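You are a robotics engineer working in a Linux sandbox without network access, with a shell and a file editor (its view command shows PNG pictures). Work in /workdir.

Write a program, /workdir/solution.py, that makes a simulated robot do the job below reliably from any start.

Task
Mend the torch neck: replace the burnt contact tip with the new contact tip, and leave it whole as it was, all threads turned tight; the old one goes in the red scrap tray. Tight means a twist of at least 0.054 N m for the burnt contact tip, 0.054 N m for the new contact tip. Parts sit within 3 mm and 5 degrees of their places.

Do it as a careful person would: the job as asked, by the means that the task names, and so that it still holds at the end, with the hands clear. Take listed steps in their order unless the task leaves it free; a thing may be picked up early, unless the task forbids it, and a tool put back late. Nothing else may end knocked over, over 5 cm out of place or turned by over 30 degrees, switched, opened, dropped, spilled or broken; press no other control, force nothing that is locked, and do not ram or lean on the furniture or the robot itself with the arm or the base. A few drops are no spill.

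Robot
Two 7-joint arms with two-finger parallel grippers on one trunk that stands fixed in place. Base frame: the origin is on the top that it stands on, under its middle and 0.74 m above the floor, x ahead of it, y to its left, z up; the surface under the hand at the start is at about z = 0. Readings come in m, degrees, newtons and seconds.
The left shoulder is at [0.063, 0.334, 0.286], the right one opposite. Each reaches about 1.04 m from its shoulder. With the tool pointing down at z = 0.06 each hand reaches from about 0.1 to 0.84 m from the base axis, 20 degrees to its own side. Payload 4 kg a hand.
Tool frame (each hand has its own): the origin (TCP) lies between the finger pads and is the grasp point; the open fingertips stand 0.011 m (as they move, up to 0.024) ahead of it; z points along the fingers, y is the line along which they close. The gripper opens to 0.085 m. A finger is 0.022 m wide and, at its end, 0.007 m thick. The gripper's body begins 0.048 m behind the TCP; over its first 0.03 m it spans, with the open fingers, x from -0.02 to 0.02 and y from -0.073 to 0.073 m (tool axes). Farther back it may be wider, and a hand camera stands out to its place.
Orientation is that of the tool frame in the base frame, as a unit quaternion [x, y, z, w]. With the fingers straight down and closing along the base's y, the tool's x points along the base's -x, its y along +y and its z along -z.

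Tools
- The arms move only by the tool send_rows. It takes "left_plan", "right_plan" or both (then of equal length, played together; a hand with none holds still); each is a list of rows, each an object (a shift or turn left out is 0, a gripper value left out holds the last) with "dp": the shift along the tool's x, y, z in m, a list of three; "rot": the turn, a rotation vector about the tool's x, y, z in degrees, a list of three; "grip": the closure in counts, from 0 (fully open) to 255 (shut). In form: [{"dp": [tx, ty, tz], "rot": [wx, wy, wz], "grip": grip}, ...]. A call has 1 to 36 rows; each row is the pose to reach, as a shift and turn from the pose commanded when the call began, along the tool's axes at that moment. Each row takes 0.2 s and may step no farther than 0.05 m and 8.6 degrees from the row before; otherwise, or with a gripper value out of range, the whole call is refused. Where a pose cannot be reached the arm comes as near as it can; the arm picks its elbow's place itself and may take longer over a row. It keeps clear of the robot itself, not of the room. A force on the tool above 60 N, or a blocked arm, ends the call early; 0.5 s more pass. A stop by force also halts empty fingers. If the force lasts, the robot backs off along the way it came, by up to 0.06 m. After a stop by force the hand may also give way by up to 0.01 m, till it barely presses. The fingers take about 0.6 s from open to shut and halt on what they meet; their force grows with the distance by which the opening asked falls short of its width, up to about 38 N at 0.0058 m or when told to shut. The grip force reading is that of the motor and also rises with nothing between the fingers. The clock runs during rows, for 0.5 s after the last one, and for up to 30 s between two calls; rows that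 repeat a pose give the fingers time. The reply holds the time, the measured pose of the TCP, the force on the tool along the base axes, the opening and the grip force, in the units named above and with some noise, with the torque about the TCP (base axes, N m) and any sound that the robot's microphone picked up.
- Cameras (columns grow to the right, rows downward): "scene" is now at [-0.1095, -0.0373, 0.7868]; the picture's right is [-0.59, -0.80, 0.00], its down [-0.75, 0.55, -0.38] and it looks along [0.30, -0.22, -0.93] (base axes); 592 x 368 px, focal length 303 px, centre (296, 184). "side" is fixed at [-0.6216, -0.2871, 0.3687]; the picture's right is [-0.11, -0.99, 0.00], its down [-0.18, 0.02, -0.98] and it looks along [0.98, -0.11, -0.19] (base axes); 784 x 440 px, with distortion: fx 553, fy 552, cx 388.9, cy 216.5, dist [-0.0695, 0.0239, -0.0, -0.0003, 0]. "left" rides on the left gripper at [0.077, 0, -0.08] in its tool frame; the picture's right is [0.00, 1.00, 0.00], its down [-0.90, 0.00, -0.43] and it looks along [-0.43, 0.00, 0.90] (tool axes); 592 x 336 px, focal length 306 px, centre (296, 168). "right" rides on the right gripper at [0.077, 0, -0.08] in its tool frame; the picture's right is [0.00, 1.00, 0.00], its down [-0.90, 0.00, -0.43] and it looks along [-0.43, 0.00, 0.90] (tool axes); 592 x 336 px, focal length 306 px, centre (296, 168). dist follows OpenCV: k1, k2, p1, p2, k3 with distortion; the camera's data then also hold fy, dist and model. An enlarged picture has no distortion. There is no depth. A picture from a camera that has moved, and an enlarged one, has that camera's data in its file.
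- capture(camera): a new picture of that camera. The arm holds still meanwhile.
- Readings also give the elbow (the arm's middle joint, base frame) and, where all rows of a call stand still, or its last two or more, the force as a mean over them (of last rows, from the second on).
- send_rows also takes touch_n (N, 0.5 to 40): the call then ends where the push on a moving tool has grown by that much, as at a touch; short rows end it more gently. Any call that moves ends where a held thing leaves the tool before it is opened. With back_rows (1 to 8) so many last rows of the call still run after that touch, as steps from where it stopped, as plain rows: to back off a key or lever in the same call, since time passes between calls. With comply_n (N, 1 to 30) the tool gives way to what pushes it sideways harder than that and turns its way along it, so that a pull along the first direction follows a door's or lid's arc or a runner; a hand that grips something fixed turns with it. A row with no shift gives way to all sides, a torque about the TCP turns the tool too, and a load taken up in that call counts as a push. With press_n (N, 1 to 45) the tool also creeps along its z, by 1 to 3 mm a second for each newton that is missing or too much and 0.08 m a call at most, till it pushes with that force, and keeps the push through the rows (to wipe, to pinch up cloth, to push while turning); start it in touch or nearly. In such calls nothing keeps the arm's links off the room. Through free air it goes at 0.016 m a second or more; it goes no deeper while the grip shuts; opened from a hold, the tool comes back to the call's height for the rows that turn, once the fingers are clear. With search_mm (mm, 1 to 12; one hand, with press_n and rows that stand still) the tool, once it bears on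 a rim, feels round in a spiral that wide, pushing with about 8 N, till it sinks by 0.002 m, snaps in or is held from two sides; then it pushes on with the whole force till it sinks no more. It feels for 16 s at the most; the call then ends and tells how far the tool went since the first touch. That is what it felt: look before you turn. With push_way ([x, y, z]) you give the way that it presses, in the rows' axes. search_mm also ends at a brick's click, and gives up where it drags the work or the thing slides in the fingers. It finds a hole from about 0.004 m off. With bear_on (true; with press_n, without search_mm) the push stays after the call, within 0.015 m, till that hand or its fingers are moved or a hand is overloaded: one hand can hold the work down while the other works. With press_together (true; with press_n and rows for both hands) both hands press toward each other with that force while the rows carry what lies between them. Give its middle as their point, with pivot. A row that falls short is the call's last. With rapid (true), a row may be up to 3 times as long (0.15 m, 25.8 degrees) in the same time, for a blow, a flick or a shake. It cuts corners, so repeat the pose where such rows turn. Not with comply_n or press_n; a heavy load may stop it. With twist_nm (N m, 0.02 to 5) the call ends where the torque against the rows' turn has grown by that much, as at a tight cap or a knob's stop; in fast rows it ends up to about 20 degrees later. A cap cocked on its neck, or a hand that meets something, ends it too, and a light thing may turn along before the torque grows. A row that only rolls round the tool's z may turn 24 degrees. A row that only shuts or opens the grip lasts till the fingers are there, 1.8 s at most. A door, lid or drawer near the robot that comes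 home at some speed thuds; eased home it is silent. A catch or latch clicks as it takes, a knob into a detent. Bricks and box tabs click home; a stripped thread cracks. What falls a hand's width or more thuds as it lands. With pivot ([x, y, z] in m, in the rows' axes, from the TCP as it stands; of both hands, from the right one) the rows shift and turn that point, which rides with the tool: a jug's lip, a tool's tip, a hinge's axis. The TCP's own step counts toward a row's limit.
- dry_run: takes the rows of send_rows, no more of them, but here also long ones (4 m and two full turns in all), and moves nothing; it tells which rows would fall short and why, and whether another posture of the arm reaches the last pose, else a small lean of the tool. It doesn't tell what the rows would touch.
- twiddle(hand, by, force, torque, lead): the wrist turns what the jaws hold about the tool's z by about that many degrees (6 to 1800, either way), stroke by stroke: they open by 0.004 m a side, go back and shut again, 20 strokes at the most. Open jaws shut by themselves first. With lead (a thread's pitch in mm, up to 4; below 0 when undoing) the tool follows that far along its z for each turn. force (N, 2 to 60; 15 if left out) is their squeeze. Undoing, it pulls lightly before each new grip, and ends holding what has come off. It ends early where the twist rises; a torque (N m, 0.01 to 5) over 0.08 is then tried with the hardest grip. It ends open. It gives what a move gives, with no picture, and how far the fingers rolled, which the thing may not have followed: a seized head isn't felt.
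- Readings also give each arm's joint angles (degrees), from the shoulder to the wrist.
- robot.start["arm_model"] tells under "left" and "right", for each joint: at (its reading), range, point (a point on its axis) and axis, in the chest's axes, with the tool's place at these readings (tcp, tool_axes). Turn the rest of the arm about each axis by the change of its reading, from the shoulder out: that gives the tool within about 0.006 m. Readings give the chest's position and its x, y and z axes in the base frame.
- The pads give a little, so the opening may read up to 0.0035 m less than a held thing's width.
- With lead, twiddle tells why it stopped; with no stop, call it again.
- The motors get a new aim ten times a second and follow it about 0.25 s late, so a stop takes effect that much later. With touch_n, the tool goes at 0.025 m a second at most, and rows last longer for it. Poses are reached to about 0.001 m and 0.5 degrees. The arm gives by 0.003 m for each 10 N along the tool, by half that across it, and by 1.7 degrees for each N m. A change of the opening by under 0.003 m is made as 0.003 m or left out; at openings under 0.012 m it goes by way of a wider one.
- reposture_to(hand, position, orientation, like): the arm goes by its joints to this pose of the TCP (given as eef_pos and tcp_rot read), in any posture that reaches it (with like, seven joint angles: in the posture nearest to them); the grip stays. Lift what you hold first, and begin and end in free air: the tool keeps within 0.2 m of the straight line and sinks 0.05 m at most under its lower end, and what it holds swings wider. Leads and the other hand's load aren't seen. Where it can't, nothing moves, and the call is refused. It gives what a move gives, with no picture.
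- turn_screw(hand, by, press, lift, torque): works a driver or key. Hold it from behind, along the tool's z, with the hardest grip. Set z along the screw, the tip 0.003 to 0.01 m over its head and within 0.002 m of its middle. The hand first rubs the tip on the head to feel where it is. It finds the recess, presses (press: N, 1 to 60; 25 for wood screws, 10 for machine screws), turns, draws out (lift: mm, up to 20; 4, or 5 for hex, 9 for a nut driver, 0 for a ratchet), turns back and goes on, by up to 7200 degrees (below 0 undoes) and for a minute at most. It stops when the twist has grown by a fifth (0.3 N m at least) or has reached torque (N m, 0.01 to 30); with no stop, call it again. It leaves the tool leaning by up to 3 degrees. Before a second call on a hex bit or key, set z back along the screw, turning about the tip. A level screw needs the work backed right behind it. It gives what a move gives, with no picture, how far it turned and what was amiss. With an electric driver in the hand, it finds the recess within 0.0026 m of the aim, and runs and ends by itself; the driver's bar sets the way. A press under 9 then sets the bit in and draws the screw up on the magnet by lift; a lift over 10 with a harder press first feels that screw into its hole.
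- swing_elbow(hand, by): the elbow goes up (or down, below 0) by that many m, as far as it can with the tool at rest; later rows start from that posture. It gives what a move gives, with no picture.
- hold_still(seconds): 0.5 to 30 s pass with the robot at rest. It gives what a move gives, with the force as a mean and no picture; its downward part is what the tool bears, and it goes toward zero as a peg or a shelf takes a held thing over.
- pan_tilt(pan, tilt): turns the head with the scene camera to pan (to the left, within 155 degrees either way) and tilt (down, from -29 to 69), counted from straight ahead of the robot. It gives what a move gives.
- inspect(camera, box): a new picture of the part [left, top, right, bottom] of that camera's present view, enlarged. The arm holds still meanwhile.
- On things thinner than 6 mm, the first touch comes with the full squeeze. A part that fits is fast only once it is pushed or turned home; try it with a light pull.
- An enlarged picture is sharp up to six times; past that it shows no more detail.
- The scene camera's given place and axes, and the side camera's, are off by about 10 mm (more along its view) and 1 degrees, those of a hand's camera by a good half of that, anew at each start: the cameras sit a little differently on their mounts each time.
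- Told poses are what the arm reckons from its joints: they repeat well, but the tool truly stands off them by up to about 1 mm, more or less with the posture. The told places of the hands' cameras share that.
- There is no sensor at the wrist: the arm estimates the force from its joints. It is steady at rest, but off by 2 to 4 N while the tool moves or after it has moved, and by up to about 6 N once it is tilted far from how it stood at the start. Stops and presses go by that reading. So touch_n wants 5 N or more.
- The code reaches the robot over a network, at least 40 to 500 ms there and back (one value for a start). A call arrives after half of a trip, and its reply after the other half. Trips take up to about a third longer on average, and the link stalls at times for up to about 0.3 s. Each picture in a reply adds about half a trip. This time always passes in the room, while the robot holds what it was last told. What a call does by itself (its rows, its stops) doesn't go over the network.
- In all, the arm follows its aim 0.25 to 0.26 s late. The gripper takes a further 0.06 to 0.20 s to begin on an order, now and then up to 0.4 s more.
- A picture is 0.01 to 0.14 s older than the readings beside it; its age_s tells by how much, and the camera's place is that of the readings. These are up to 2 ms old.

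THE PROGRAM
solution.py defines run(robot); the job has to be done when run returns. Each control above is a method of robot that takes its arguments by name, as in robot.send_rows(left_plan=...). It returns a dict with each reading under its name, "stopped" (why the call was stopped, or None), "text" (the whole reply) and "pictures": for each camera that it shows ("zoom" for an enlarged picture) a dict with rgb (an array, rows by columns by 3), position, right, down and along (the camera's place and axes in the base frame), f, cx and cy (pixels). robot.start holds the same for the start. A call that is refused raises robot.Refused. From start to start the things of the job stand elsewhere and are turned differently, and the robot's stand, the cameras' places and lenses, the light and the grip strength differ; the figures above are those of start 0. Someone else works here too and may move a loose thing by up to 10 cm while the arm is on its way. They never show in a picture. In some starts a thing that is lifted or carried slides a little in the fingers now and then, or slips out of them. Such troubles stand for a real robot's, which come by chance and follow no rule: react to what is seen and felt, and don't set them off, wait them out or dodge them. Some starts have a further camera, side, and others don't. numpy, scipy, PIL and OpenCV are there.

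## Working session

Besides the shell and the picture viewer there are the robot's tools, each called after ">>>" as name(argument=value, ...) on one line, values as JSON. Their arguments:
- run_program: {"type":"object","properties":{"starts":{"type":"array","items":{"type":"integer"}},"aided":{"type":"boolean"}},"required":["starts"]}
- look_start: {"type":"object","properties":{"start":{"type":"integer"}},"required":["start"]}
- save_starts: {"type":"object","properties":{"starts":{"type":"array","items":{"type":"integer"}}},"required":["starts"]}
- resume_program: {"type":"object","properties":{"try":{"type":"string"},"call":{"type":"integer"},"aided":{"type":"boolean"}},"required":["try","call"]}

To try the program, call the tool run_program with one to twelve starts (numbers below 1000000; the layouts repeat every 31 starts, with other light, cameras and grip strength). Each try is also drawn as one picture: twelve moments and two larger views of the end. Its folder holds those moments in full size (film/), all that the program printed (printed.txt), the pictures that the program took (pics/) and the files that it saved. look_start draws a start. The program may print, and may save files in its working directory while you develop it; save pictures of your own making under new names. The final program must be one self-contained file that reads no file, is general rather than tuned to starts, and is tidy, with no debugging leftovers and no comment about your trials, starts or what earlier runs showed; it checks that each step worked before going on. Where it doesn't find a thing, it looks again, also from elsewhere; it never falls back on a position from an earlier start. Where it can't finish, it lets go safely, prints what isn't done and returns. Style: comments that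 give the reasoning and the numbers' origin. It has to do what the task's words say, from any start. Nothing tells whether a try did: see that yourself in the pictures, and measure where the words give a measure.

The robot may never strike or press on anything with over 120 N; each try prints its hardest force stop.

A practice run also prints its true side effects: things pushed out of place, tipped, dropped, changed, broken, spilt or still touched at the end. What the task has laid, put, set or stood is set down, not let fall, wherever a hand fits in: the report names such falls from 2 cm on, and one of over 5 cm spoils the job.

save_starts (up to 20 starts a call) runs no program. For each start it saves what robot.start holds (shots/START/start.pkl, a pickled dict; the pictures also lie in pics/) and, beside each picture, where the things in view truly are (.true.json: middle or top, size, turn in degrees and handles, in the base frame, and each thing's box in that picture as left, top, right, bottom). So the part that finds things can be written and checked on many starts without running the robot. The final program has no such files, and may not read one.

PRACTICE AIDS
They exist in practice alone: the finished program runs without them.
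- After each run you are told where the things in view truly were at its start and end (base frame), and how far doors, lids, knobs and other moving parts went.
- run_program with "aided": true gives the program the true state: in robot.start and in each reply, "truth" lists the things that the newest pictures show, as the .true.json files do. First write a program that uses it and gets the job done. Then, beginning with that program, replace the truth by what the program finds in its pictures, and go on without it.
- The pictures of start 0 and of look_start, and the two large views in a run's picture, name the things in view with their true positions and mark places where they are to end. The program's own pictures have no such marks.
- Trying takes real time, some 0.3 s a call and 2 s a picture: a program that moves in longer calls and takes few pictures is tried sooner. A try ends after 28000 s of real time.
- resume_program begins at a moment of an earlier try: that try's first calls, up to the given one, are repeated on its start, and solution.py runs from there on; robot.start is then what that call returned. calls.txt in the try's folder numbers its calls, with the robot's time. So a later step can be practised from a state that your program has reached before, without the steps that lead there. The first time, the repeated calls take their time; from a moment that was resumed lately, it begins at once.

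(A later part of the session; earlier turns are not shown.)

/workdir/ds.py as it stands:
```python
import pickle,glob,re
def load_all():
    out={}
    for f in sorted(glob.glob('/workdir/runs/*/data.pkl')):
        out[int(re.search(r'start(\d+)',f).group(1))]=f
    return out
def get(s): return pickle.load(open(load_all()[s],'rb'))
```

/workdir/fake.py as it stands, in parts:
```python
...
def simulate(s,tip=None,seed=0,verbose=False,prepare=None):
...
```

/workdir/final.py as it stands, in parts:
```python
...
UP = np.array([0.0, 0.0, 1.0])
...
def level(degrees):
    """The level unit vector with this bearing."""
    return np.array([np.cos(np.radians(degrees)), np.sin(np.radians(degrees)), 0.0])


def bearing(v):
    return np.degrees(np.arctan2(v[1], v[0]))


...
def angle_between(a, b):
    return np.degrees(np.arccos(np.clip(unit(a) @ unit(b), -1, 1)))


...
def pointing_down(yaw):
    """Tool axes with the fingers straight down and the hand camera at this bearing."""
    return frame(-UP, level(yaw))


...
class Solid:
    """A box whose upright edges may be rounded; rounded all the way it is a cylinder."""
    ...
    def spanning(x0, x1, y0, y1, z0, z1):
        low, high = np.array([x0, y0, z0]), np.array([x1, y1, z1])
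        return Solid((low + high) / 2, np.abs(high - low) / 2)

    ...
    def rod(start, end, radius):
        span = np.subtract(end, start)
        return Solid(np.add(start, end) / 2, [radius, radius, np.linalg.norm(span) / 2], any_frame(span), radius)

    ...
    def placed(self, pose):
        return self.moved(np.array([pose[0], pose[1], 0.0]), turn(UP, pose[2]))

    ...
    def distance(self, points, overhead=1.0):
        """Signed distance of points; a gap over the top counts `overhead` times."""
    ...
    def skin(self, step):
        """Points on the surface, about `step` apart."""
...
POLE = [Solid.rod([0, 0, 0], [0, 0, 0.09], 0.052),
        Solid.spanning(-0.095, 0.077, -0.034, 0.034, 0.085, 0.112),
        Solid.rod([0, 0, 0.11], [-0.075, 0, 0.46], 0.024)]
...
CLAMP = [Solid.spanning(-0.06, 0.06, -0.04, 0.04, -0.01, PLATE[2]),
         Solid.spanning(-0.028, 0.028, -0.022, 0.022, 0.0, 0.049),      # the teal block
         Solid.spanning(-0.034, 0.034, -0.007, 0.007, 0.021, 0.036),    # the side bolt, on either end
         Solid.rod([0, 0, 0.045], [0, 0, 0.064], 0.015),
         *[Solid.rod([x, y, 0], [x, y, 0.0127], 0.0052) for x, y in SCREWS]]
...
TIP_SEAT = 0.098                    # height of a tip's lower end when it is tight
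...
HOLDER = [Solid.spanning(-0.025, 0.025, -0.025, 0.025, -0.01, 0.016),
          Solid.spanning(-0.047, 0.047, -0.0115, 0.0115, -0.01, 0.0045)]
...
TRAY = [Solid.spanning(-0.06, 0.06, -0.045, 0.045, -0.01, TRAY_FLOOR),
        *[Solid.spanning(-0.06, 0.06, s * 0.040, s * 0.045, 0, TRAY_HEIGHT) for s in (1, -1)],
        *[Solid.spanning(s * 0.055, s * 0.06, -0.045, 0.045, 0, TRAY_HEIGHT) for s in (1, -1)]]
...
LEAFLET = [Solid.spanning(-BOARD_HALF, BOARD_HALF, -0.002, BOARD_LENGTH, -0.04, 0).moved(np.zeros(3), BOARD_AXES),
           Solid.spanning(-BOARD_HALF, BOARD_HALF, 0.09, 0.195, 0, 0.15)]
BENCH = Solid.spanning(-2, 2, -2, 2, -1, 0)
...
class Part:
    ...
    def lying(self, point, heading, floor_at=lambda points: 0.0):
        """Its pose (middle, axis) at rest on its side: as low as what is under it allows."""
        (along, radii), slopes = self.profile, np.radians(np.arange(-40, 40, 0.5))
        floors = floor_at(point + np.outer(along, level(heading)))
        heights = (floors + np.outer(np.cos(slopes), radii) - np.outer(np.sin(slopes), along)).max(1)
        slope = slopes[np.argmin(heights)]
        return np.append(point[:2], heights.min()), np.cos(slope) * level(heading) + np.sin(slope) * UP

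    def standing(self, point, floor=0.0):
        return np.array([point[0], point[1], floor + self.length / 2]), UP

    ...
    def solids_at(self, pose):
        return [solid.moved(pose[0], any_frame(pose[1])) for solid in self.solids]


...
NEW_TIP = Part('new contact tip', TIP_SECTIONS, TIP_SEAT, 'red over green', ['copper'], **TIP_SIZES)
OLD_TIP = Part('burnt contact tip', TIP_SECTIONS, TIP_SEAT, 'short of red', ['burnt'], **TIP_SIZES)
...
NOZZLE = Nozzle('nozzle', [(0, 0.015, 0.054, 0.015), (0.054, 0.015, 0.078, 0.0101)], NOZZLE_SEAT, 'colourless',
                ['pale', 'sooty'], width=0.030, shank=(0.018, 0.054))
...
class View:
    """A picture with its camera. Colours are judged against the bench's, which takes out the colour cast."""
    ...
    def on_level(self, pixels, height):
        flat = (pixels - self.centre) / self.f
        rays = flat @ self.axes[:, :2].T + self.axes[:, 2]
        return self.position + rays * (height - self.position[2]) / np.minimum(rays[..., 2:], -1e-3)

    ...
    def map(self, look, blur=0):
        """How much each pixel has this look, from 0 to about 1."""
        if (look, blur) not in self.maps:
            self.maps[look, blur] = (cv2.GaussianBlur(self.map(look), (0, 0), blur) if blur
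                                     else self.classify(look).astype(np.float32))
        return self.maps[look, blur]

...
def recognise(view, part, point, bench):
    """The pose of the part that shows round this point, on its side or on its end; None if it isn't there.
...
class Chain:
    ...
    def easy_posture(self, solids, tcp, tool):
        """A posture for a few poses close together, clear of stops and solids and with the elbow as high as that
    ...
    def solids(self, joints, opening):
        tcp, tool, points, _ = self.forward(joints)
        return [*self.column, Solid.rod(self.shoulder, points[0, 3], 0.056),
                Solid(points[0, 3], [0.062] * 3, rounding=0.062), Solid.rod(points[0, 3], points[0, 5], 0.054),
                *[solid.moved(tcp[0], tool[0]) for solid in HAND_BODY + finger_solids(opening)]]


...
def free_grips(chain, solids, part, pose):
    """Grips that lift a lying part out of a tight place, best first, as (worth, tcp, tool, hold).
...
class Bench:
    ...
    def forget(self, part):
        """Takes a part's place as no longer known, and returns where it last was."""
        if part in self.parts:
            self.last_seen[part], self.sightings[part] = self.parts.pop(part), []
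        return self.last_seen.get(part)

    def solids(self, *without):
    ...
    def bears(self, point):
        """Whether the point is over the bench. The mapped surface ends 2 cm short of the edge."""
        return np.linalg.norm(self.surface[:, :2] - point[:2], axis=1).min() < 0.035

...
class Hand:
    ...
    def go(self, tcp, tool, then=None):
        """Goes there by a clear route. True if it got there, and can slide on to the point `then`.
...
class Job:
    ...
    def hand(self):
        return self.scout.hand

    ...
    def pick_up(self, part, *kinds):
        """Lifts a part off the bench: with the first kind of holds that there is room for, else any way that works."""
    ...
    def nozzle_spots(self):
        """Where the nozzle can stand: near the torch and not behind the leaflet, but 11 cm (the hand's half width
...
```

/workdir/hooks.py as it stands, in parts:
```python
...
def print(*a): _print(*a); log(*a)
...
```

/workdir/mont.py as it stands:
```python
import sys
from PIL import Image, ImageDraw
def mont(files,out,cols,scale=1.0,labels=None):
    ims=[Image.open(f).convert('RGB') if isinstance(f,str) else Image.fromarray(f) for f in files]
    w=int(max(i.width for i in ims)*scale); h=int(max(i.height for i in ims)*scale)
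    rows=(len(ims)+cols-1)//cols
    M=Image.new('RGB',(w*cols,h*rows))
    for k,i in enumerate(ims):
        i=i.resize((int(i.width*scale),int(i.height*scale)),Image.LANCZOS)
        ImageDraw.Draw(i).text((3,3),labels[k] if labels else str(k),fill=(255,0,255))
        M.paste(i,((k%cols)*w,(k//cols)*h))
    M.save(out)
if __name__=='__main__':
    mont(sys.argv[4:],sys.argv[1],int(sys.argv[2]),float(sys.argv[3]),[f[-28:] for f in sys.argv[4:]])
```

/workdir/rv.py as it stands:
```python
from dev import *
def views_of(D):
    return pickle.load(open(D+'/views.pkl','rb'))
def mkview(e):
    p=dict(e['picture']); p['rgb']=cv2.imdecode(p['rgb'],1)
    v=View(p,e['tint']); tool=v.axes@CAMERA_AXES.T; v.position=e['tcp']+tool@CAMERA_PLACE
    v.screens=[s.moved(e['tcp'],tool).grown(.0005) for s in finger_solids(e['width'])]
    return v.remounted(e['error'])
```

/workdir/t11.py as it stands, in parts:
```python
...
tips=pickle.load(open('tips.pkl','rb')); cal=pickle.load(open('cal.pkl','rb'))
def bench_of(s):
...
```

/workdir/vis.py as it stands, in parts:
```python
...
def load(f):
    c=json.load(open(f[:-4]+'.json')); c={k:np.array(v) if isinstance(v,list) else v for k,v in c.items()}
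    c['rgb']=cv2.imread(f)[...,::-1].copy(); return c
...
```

View /workdir/o.png

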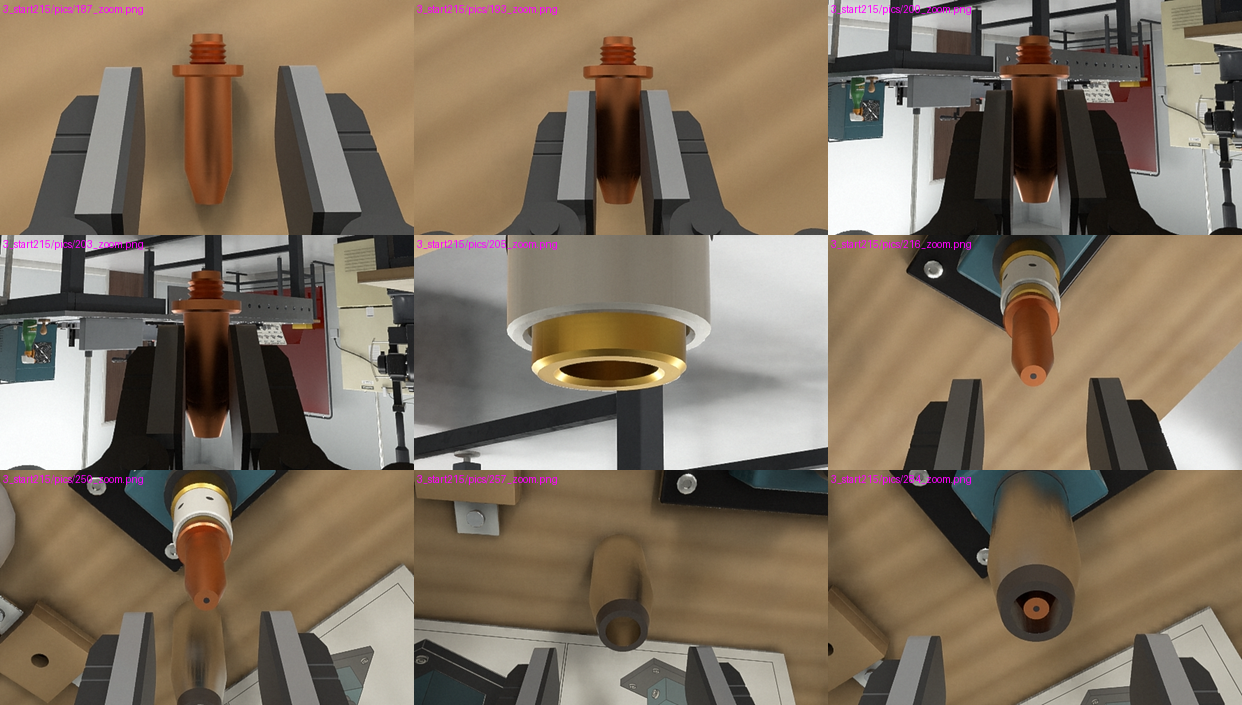

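View /workdir/runs/063_start214/film.png

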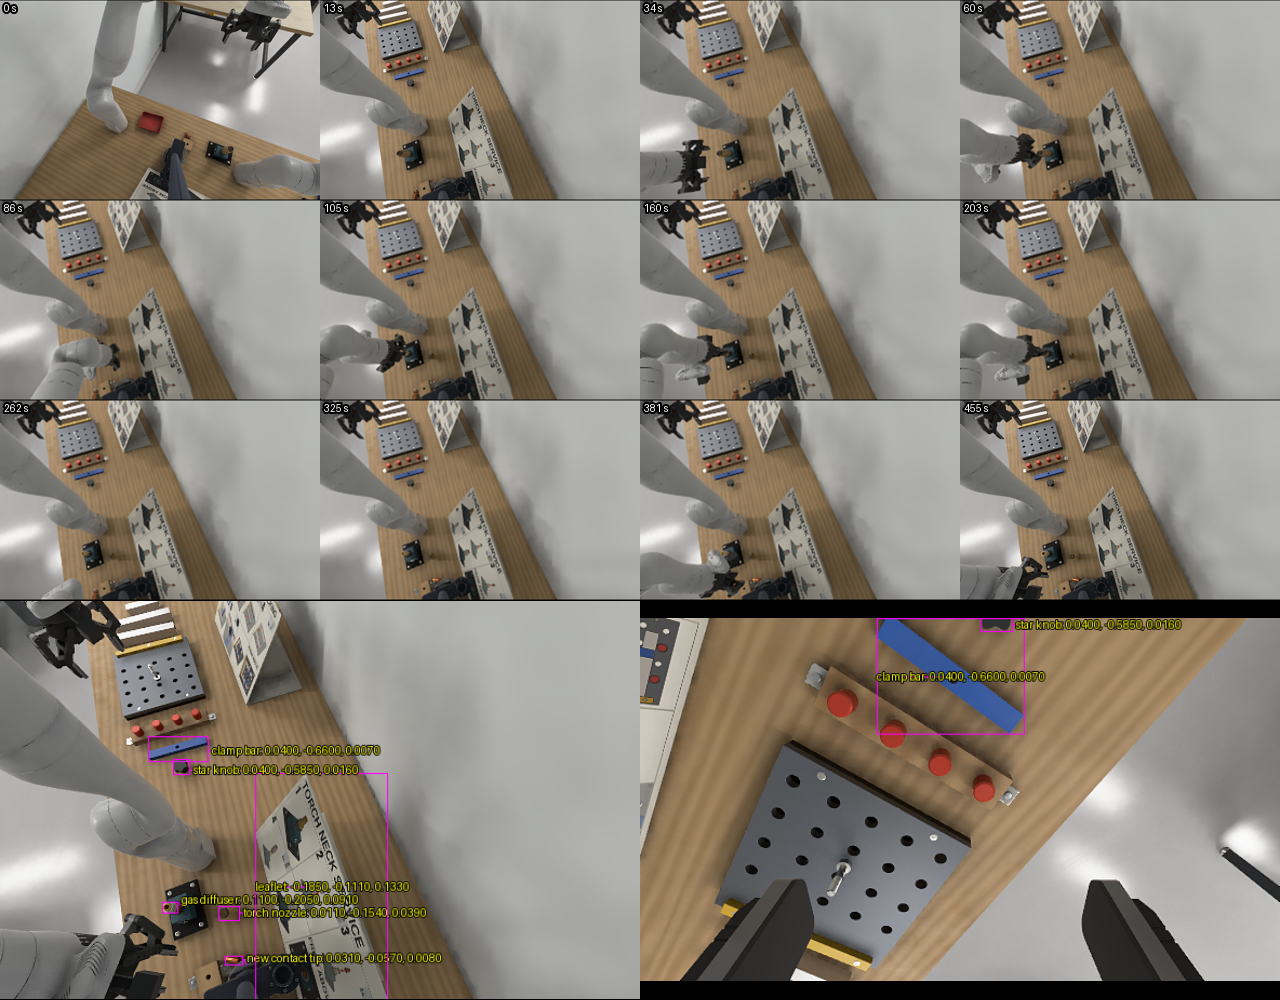

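```bash
cd /workdir; D=runs/063_start214; ls $D/pics | grep png | tr '\n' ' '; python3 mont.py o.png 3 0.7 $(ls $D/pics/*.png | tail -16 | head -9); tail -75 $D/calls.txt | awk '{printf "%s %s; ", $1, $4}'; cat x3.py x3a.py; cat t36.py | head -30
```

```text
000_left.png 000_right.png 000_scene.png 000_side.png 004_scene.png 005_zoom.png 007_scene.png 009_scene.png 014_left.png 016_zoom.png 022_left.png 024_zoom.png 031_left.png 033_zoom.png 037_left.png 039_zoom.png 059_left.png 070_zoom.png 117_left.png 128_left.png 134_left.png 136_zoom.png 139_zoom.png 146_zoom.png 153_zoom.png 163_left.png 166_left.png 168_zoom.png 173_zoom.png 181_left.png 186_left.png 188_zoom.png 194_zoom.png 201_left.png 207_left.png 209_zoom.png 214_zoom.png 221_left.png 226_left.png 228_zoom.png 234_zoom.png 240_left.png 245_left.png 247_zoom.png 253_zoom.png 143 hold_still; 144 send_rows; 145 reposture_to; 146 reposture_to; 147 reposture_to; 148 hold_still; 149 capture; 150 reposture_to; 151 reposture_to; 152 reposture_to; 153 hold_still; 154 capture; 155 hold_still; 156 inspect; 157 reposture_to; 158 reposture_to; 159 reposture_to; 160 hold_still; 161 inspect; 162 hold_still; 163 send_rows; 164 reposture_to; 165 reposture_to; 166 reposture_to; 167 hold_still; 168 capture; 169 reposture_to; 170 reposture_to; 171 reposture_to; 172 hold_still; 173 capture; 174 hold_still; 175 inspect; 176 reposture_to; 177 reposture_to; 178 reposture_to; 179 hold_still; 180 inspect; 181 hold_still; 182 reposture_to; 183 reposture_to; 184 reposture_to; 185 hold_still; 186 capture; 187 reposture_to; 188 reposture_to; 189 reposture_to; 190 hold_still; 191 capture; 192 hold_still; 193 inspect; 194 reposture_to; 195 reposture_to; 196 reposture_to; 197 hold_still; 198 inspect; 199 hold_still; 200 reposture_to; 201 reposture_to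; 202 reposture_to; 203 hold_still; 204 capture; 205 reposture_to; 206 reposture_to; 207 reposture_to; 208 hold_still; 209 capture; 210 hold_still; 211 inspect; 212 reposture_to; 213 reposture_to; 214 reposture_to; 215 hold_still; 216 inspect; 217 reposture_to; 
# ---- dev only: practise recovery by dropping one part again and again
def drill(job, part, count, rng):
    bench, hand, scout = job.bench, job.hand, job.scout
    for k in range(count):
        lifted = hand.tcp
        for _ in range(30):
            top = TIP_SEAT + .042 + .016 + .039 if part is NOZZLE else .15
            r = abs(rng.normal(0, .05)); p = bench.clamp * [1, 1, 0] + r * level(rng.uniform(0, 360)) + UP * rng.uniform(top - min(r, .06), top)
            if np.linalg.norm(bench.surface[:, :2] - p[:2], axis=1).min() > .01: continue
            axes = frame(UP, level(rng.uniform(0, 360))) if hand.hold.slant < 66 else hand.tool @ hand.hold.tool.T
            try:
                if hand.go(*hand.hold.at(p, axes)): break
            except Setback: print('natural slip'); break
        else: print('no place'); return True
        job.robot.send_rows(left_plan=[{'grip': int(255 * (1 - (hand.width + .008) / .085))}])
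        t0, n0 = _spy.t, _spy.n
        try: hand.moved(job.robot.send_rows(left_plan=[{'grip': 255}])); hand.rest()
        except Setback: pass
        if hand.part: print('still held'); continue
        log('DROP', part.name, p.round(3)); _spy.truth.pop(_TRUE[part.name], None)
        def again():
            if bench.over_neck(job.find(part)): job.take_upright(part); hand.slide(hand.tcp + .09 * UP)
            else: job.pick_up(part)
            T = _spy.truth.get(_TRUE[part.name], {}); again.seen = T
        job.back_off()
        _take = job.take
        seen = []
        def take(*a): seen.append(_spy.truth.get(_TRUE[part.name], {})); return _take(*a)
        job.take = take
        ok = job.attempt(again, 2); job.take = _take
        T = seen[0] if seen else _spy.truth.get(_TRUE[part.name], {})
        print('DRILL', part.name[:3], 'ok ' if ok else 'FAIL', 'at', n0, f'{_spy.t - t0:.0f}s', T.get('centre'), T.get('tilt'), f'slant {hand.hold.slant:.0f}')
        if not ok: return False
    return True
def do(self):
    rng = np.random.default_rng(int(abs(sum(self.robot.start['pictures']['scene']['position'])) * 1e7))
    for s in (self.scout.survey, self.scout.calibrate, self.get_ready): self.attempt(s)
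    hand = self.hand
    if DRILL == 'nozzle':
        self.take_upright(NOZZLE); hand.slide(hand.tcp + 0.012 * UP, step=0.004); hand.slide(hand.tcp + .092 * UP)
        drill(self, NOZZLE, 5, rng)
    else:
        self.attempt(self.take_off_nozzle); self.unscrew(OLD_TIP)
        drill(self, OLD_TIP, 5, rng)
Job.do = do
DRILL='tip'
from rv import *
import re,os
from multiprocessing import Pool
def bench_of(D):
    line=[l for l in open(D+'/log.txt') if l.startswith('   bench')][-1]
    b=Bench()
    for k,a in re.findall(r"\('(\w+)', (array\(\[.*?\]\)|None)\)",line): setattr(b,k,eval(a,{'array':np.array}))
    b.bears=lambda p: True
    return b
NAME='burnt contact tip'
def one(D):
    out=[]; b=bench_of(D); sc=Scout.__new__(Scout); sc.bench=b
    for e in views_of(D):
        T=e['truth'].get(NAME)
        if T is None or e['width']<.02 or e['n']<60 or (T['centre'][2]>.1): continue
        v=mkview(e); c=np.array(T['centre'])
        N=e['truth'].get('torch nozzle'); b.parts={}
        if N: b.parts[NOZZLE]=NOZZLE.standing(N['centre'])
        vis=bool(v.shows(c[None])[0] and (c-v.position)@v.axes[:,2]>0 and not hidden(c,v.position,b.standing_screens()))
        if v.f<400:
            if MODE!='o': continue
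            P=sc.candidates(OLD_TIP,[v]); d=[np.linalg.norm(v.project(p)-v.project(c))/v.scale(c) for p in P]
            out.append(f"{D[-3:]} {e['n']} over vis {vis} {c} dist {np.linalg.norm(c-v.position):.2f} hit {sum(x<.02 for x in d)} false {sum(x>=.02 for x in d)}")
        elif MODE=='c':
            v.screens+=b.standing_screens()
            mid=v.on_level(v.size/2,.007); near=vis and np.linalg.norm(v.project(c)-v.size/2)<.025*v.scale(c)
            p=v.on_level(v.project(c),.007) if near else mid
            s=f"{D[-3:]} {e['n']} {'TRUE ' if near else 'false'} {c} t{T['tilt']} "
            for edge in EDGES:
                OLD_TIP.edge=edge
```

View /workdir/o.png

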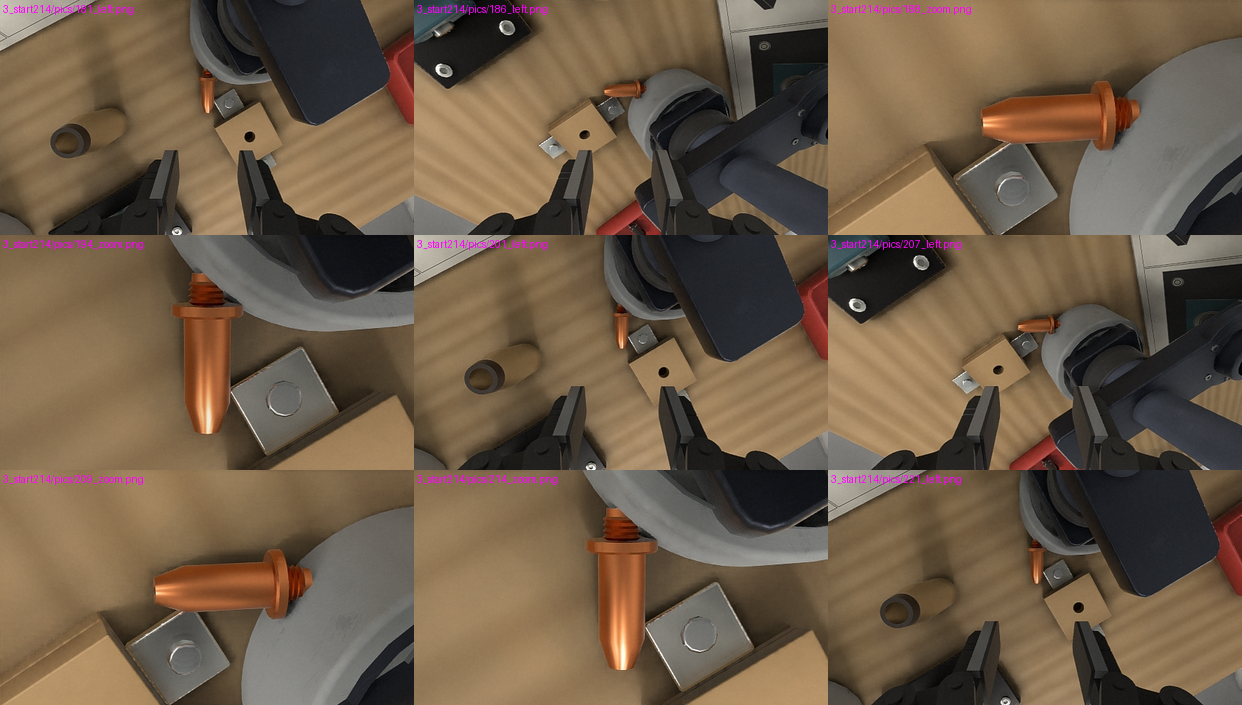

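```bash
cd /workdir; export OMP_NUM_THREADS=1 OPENBLAS_NUM_THREADS=1; cat t11.py | head -30; sed -n 60,90p fake.py; cat > t49.py <<'E'
from t11 import *
import json,time
K,b=bench_of(214%31)
print(b.clamp,b.holder,b.leaflet)
b.parts={NOZZLE:NOZZLE.standing(np.array([.011,-.154,0]))}
pic=json.load(open('runs/063_start214/pics/194_zoom.json')); pic['rgb']=cv2.imread('runs/063_start214/pics/194_zoom.png')[...,::-1]
v=View(pic,None); pose=recognise(v,NEW_TIP,v.on_level(v.size/2,.007),b); print(pose,bearing(pose[1]))
pose=(np.array([.031,-.057,pose[0][2]]),pose[1])
S=[BENCH]+b.solids(NEW_TIP)
t=time.time(); G=free_grips(K,S,NEW_TIP,pose); print(len(G),time.time()-t)
for w,tcp,tool,h in G: print(round(w,4),tcp,'lean',round(angle_between(-tool[:,2],UP)),'slant',round(h.slant),h.width,h.opening,K.easy_posture(S,tcp[None],tool[None]) is not None)
E
python3 t49.py
```

```text
from t3 import *
tips=pickle.load(open('tips.pkl','rb')); cal=pickle.load(open('cal.pkl','rb'))
def bench_of(s):
    d=get(s); th=d['truth']; st=pickle.load(open(f'shots/{s%31}/start.pkl','rb')); KL,KR=Chain(st,'left'),Chain(st,'right')
    T=th['torch nozzle']; b=Bench(); b.clamp=cl=np.array([*T['centre'][:2],T['yaw']]); b.holder=np.array([*(place(np.array([.16,.02,0]),cl)[:2]),cl[2]+90])
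    right=KR.solids(np.radians([-90,8,0,97,0,75,0]),.085); b.robot=POLE+HEAD+right; b.tray=np.array([*th['scrap']['top'][:2],th['scrap']['yaw']])
    if 'leaflet' in th:
        L=th['leaflet']; b.leaflet=np.array([*(np.array(L['centre'])-.0965*level(L['yaw']+90))[:2],L['yaw']])
    b.wall_off(KL.solids(np.radians(st['left_joint angles']),.085))
    tint=bench_tint(d['log'][0]['cam']); b.overviews=[View(d['log'][0]['cam'],tint)]+hviews(d,(2,4,6),cal[s][:6])
    b.map_spots(KL.column+KR.column); return KL,b
def plan_img(b,K,extra=(),pts=()):
    g=pose_grid([.1,-.15],.45,.003,[0.]); n=int(np.sqrt(len(g))); im=np.full((n,n,3),40,np.uint8)
    for z,c in((.3,(90,90,120)),(.1,(130,130,160)),(.003,(200,200,200))):
        im[(np.min([q.distance(g+z*UP) for q in b.solids()+K.column],0)<0).reshape(n,n)]=c
    px=lambda P:tuple(np.int32((np.array(P[:2])-g[0,:2])/.003))
    for p in b.spots: cv2.circle(im,px(p),0,(160,110,40),-1)
    for a,e,c in extra: cv2.line(im,px(a),px(e),c,1); cv2.circle(im,px(a),3,c,-1)
    return np.ascontiguousarray(im[::-1])
if __name__=='__main__':
  ims=[]; S=sorted(load_all())
  for s in S:
    t=time.time(); K,b=bench_of(s); goal=NEW_TIP.standing(b.clamp,TIP_LOOSE)
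    H=[h for h in slanted_holds(NEW_TIP) if best_turns(K,b.solids(),h,goal)[0][0]>.012]
    st=list(itertools.islice(staging_poses(K,b,NEW_TIP,H[:4],tips[s][0]),3000))
    print(s,s%31,len(b.spots),[round(h.slant) for h in H],len(st),[(p[0][:2],round(bearing(p[1])),round(g*1e3)) for p,g in st[:1]],round(time.time()-t,1),flush=True)
    ims.append(plan_img(b,K,[(tips[s][0],tips[s][0]+.04*tips[s][1],(255,0,0))]+[(p[0],p[0]+.08*p[1],(0,255,0)) for p,g in st[:1]]))
  mont(ims,'v/a.png',6,0.85,[str(s) for s in S])
        elif part is NOZZLE and not b.over_neck(pose): notes.append(f'@{pose[0][0]:.2f},{pose[0][1]:.2f}')
        true[part]=pose
    hand.release=release
    fails=[0]; go=hand.go
    def go2(*a):
        ok=go(*a); fails[0]+=not ok; return ok
    hand.go=go2
    t=time.time(); out=io.StringIO(); done=0
    with cl_.redirect_stdout(sys.stdout if verbose else out):
        if prepare: steps=prepare(job,true)
        else: steps=(lambda:notes.append(hand.begin_turn(*[b.clamp*[1,1,0]+.29*UP+.03*level(bearing(K.shoulder-b.clamp))]*2,.085,(130,-130,90,-90,60,-60))[1]),job.get_ready,job.take_off_nozzle,job.scrap_old_tip,job.fit_new_tip,job.refit_nozzle,job.stand_clear)
        for step in steps:
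            if not job.attempt(step,3): break
            done+=1
    print(s%31,'OK ' if done==len(steps) else f'FAIL{done}',f'{time.time()-t:.0f}s gofail {fails[0]} legs {robot.legs} {np.degrees(robot.dist)/20:.0f}s',robot.spans,*notes,out.getvalue().replace('\n','|').replace('Setback:','')[:300],flush=True)
if __name__=='__main__':
    S=sorted(load_all(),key=lambda s:s%31)
    for s in S:
        if len(sys.argv)<2 or str(s%31) in sys.argv[1:] or sys.argv[1]==['even','odd'][s%31%2]: simulate(s)Traceback (most recent call last):
  File "/workdir/t49.py", line 3, in <module>
    K,b=bench_of(214%31)
        ~~~~~~~~^^^^^^^^
  File "/workdir/t11.py", line 4, in bench_of
    d=get(s); th=d['truth']; st=pickle.load(open(f'shots/{s%31}/start.pkl','rb')); KL,KR=Chain(st,'left'),Chain(st,'right')
  File "/workdir/ds.py", line 7, in get
    def get(s): return pickle.load(open(load_all()[s],'rb'))
                                        ~~~~~~~~~~^^^
KeyError: 28
```

```bash
cd /workdir; export OMP_NUM_THREADS=1 OPENBLAS_NUM_THREADS=1; sed -i 's/^K,b=bench_of(214%31)/LAY={s%31:s for s in load_all()}; K,b=bench_of(LAY[214%31])/' t49.py; python3 t49.py
```

```text
[ 0.11  -0.205 90.   ] [  0.09   -0.045 180.   ] [-0.089 -0.116 87.   ]
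(array([ 0.033, -0.058,  0.009]), array([ 0.859, -0.508, -0.065])) -30.62232519347821
3 1.1446161270141602
0.0024 [ 0.039 -0.067  0.03 ] lean 17 slant 81 0.01224 0.026 True
0.0017 [ 0.043 -0.068  0.028] lean 16 slant 79 0.01224 0.02 True
0.0013 [ 0.042 -0.069  0.03 ] lean 29 slant 66 0.01224 0.026 True
```

```bash
cd /workdir; export OMP_NUM_THREADS=1 OPENBLAS_NUM_THREADS=1; cat > t50.py <<'E'
from fake import *
from multiprocessing import Pool
LAY={s%31:s for s in load_all()}
PART={'tip':NEW_TIP,'noz':NOZZLE}[sys.argv[1]]
def named(b,K):
    out={'pole':POLE[:1],'arm':b.robot[5:7]+K.column}
    for n,shape,pose in (('clamp',CLAMP,b.clamp),('leaf',LEAFLET,b.leaflet),('holder',HOLDER,b.holder),('tray',TRAY,b.tray)):
        if pose is not None: out[n]=[q.placed(pose) for q in shape]
    return out
def sample(L,k):
    s=LAY[L]; K,b=bench_of(s); rng=np.random.default_rng(L*1000+k); N=named(b,K)
    N['pole']=[Solid.rod([0,0,0],[0,0,.09],.05)]; N['tray']=[Solid.spanning(-.06,.06,-.045,.045,-.01,.026).placed(b.tray)]
    S=sum(N.values(),[])
    while True:
        c=(tips[s][0]+rng.random()*(b.clamp-tips[s][0]) if PART is NEW_TIP else b.clamp+rng.normal(0,.03,3))*[1,1,0]
        if min(q.distance(c+.003*UP) for q in S)<.012+PART.width/2: continue
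        # roll from c along an arc until something is met
        h=rng.uniform(0,360); way=rng.choice([-1,1]); length=rng.exponential(.06 if PART is NEW_TIP else .12); bend=rng.normal(0,600 if PART is NEW_TIP else 100)
        def gap(c,h):
            pose=PART.lying(c,h); P=np.vstack([q.skin(.003) for q in PART.solids_at(pose)]); return {n:min(q.distance(P).min() for q in Q) for n,Q in N.items()},pose
        g,pose=gap(c,h)
        if min(g.values())<0: continue
        for _ in range(int(length/.002)):
            c2,h2=c+.002*way*level(h+90),h+bend*.002
            g2,p2=gap(c2,h2)
            if min(g2.values())<0: break
            c,h,g,pose=c2,h2,g2,p2
        if b.bears(c): return s,pose,g
def one(a):
    L,k=a; s,pose,g=sample(L,k); near=[n for n in sorted(g,key=g.get) if g[n]<.012]
    if not near: return (L,k,'open',True,'')
    out=io.StringIO(); ok=[]
    def prepare(job,true):
        b=job.bench; b.parts.pop(OLD_TIP); true[PART]=pose
        if PART is NEW_TIP:
            b.parts[NEW_TIP]=tips[s]; spots=job.nozzle_spots(); b.parts.pop(NEW_TIP)
            b.parts[NOZZLE]=true[NOZZLE]=NOZZLE.standing([p for p in spots if np.linalg.norm(p-pose[0])>.045][0])
        else: b.parts.pop(NOZZLE); b.parts[NEW_TIP]=NEW_TIP.standing(b.clamp,TIP_SEAT)
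        job.hand.go(b.clamp*[1,1,0]+.25*UP,pointing_down(bearing(b.clamp-job.hand.chain.shoulder)+90))
        def step(): b.forget(PART); job.pick_up(PART); ok.append(1)
        return [step]
    with cl_.redirect_stdout(out): simulate(s,prepare=prepare)
    return (L,k,'+'.join(near),bool(ok),out.getvalue()[:150],pose)
if __name__=='__main__':
    jobs=[(L,k) for k in range(int(sys.argv[2])) for L in range(31)] if sys.argv[2].isdigit() else [r[:2] for r in pickle.load(open(f'mc_{sys.argv[1]}.pkl','rb')) if not r[3]]
    with Pool(2) as p: R=p.map(one,jobs,chunksize=2)
    if sys.argv[2].isdigit(): pickle.dump(R,open(f'mc_{sys.argv[1]}.pkl','wb'))
    import collections as co
    C=co.Counter(r[2] for r in R); F=co.Counter(r[2] for r in R if not r[3])
    print(len(R),'fail',sum(F.values()),{k:f'{F[k]}/{v}' for k,v in C.most_common()})
    print([(r[0],r[1],r[2]) for r in R if not r[3]][:40])
E
head -12 dev.py; time timeout 570 python3 t50.py tip 12
```

```text
import glob,sys,pickle,time
for _f in sorted(glob.glob('/workdir/src/*.py')): exec(compile(open(_f).read(),_f,'exec'))
from ds import *
from mont import mont
np.set_printoptions(precision=3,suppress=True,linewidth=200)
def draw(view,groups,crop=None,z=1):
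    im=cv2.resize(np.uint8(view.rgb),None,fx=z,fy=z,interpolation=cv2.INTER_CUBIC)
    for look,spots,*_ in outline_samples(view,groups):
        for u,v in spots*z: cv2.circle(im,(int(u),int(v)),0 if z==1 else 1,(0,255,0),-1)
    if crop is not None:
        u,v=(view.project(np.array(crop[0]))*z).astype(int); h=crop[1]; im=np.pad(im,((h,h),(h,h),(0,0))); u=np.clip(u,0,im.shape[1]-2*h); v=np.clip(v,0,im.shape[0]-2*h); im=im[v:v+2*h,u:u+2*h]
    return im
real	9m30.009s
user	0m0.269s
sys	0m0.046s
```

```bash
cd /workdir && ps aux | grep -c "python" ; ps aux | grep "t50" | head; cmp solution.py final_052.py && echo same; ls; cat ver.py
```

```text
2
agent    12002  0.0  0.0   4156  2548 ?        R    10:04   0:00 grep t50
same
cal.pkl
crop.py
dev.py
ds.py
e1.py
e10.py
e11.py
e12.py
e13.py
e14.py
e15.py
e16.py
e2.py
e3.py
e4.py
e5.py
e6.py
e7.py
e8.py
e9.py
ed.py
exp.py
f0.txt
f1.txt
fake.py
final.py
final_052.py
held.pkl
hooks.py
last.py
lib0.py
loc.pkl
log.txt
mk.sh
mont.py
o.png
pics
rec.pkl
runs
rv.py
shots
solution.py
src
src_bak31
src_bak42
src_bak47
src_bak48
src_v1
stand.pkl
start0
t.py
t10.py
t11.py
t12.py
t13.py
t2.py
t20.py
t21.py
t22.py
t23.py
t24.py
t25.py
t3.py
t30.py
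t31.py
t32.py
t33.py
t34.py
t35.py
t36.py
t37.py
t38.py
t39.py
t4.py
t40.py
t41.py
t42.py
t43.py
t44.py
t45.py
t46.py
t47.py
t48.py
t49.py
t5.py
t50.py
t6.py
t7.py
t8.py
t9.py
tab.py
things.pkl
tips.pkl
v
ver.py
vis.py
x1.py
x2.py
x3.py
x3a.py
x3b.py
x4.py
x5.py
x6.py
import sys,glob,numpy as np,cv2
from mont import mont
ims,labels=[],[]
for D in sorted(glob.glob(f'runs/{sys.argv[1]}_start*')):
    fs=sorted(glob.glob(D+'/pics/*_left.png')); best=None; cands=[]
    for f in fs:
        a=cv2.imread(f)[...,::-1].astype(float)+8
        m=(a[...,0]/a[...,1]>2.1)&(a[...,1]/a[...,2]<1.35)
        n,lab,st,c=cv2.connectedComponentsWithStats(np.uint8(m))
        if n>1:
            i=1+np.argmax(st[1:,4])
            if st[i,4]>7000 and abs(c[i][0]-296)<45 and 60<c[i][1]<200: cands.append((f,c[i]))
    f,c=cands[-1]; a=cv2.imread(f)[...,::-1]
    ims.append(cv2.getRectSubPix(np.ascontiguousarray(a),(240,240),tuple(map(float,c)))); labels.append(D[-3:]+' '+f[-12:-9])
    for f in sorted(glob.glob(D+'/pics/*_zoom.png'))[-1:]:
        a=cv2.imread(f)[...,::-1]; h,w=a.shape[:2]; ims.append(cv2.resize(np.ascontiguousarray(a[:,(w-h)//2:(w+h)//2]),(240,240))); labels.append(f[-12:-9])
mont(ims,'o.png',6,0.85,labels)
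```

```bash
cd /workdir && export OMP_NUM_THREADS=1 OPENBLAS_NUM_THREADS=1; ls runs | tail -30; python3 ver.py 063
```

```text
052_start202
052_start203
052_start204
052_start205
052_start206
052_start207
052_start208
052_start209
052_start210
052_start211
053_start204
054_start200
055_start200
056_start200
057_start204
058_start201
059_start202
060_start208
061_start210
062_start205
063_start212
063_start213
063_start214
063_start215
063_start216
063_start217
063_start218
063_start219
063_start220
063_start221
```

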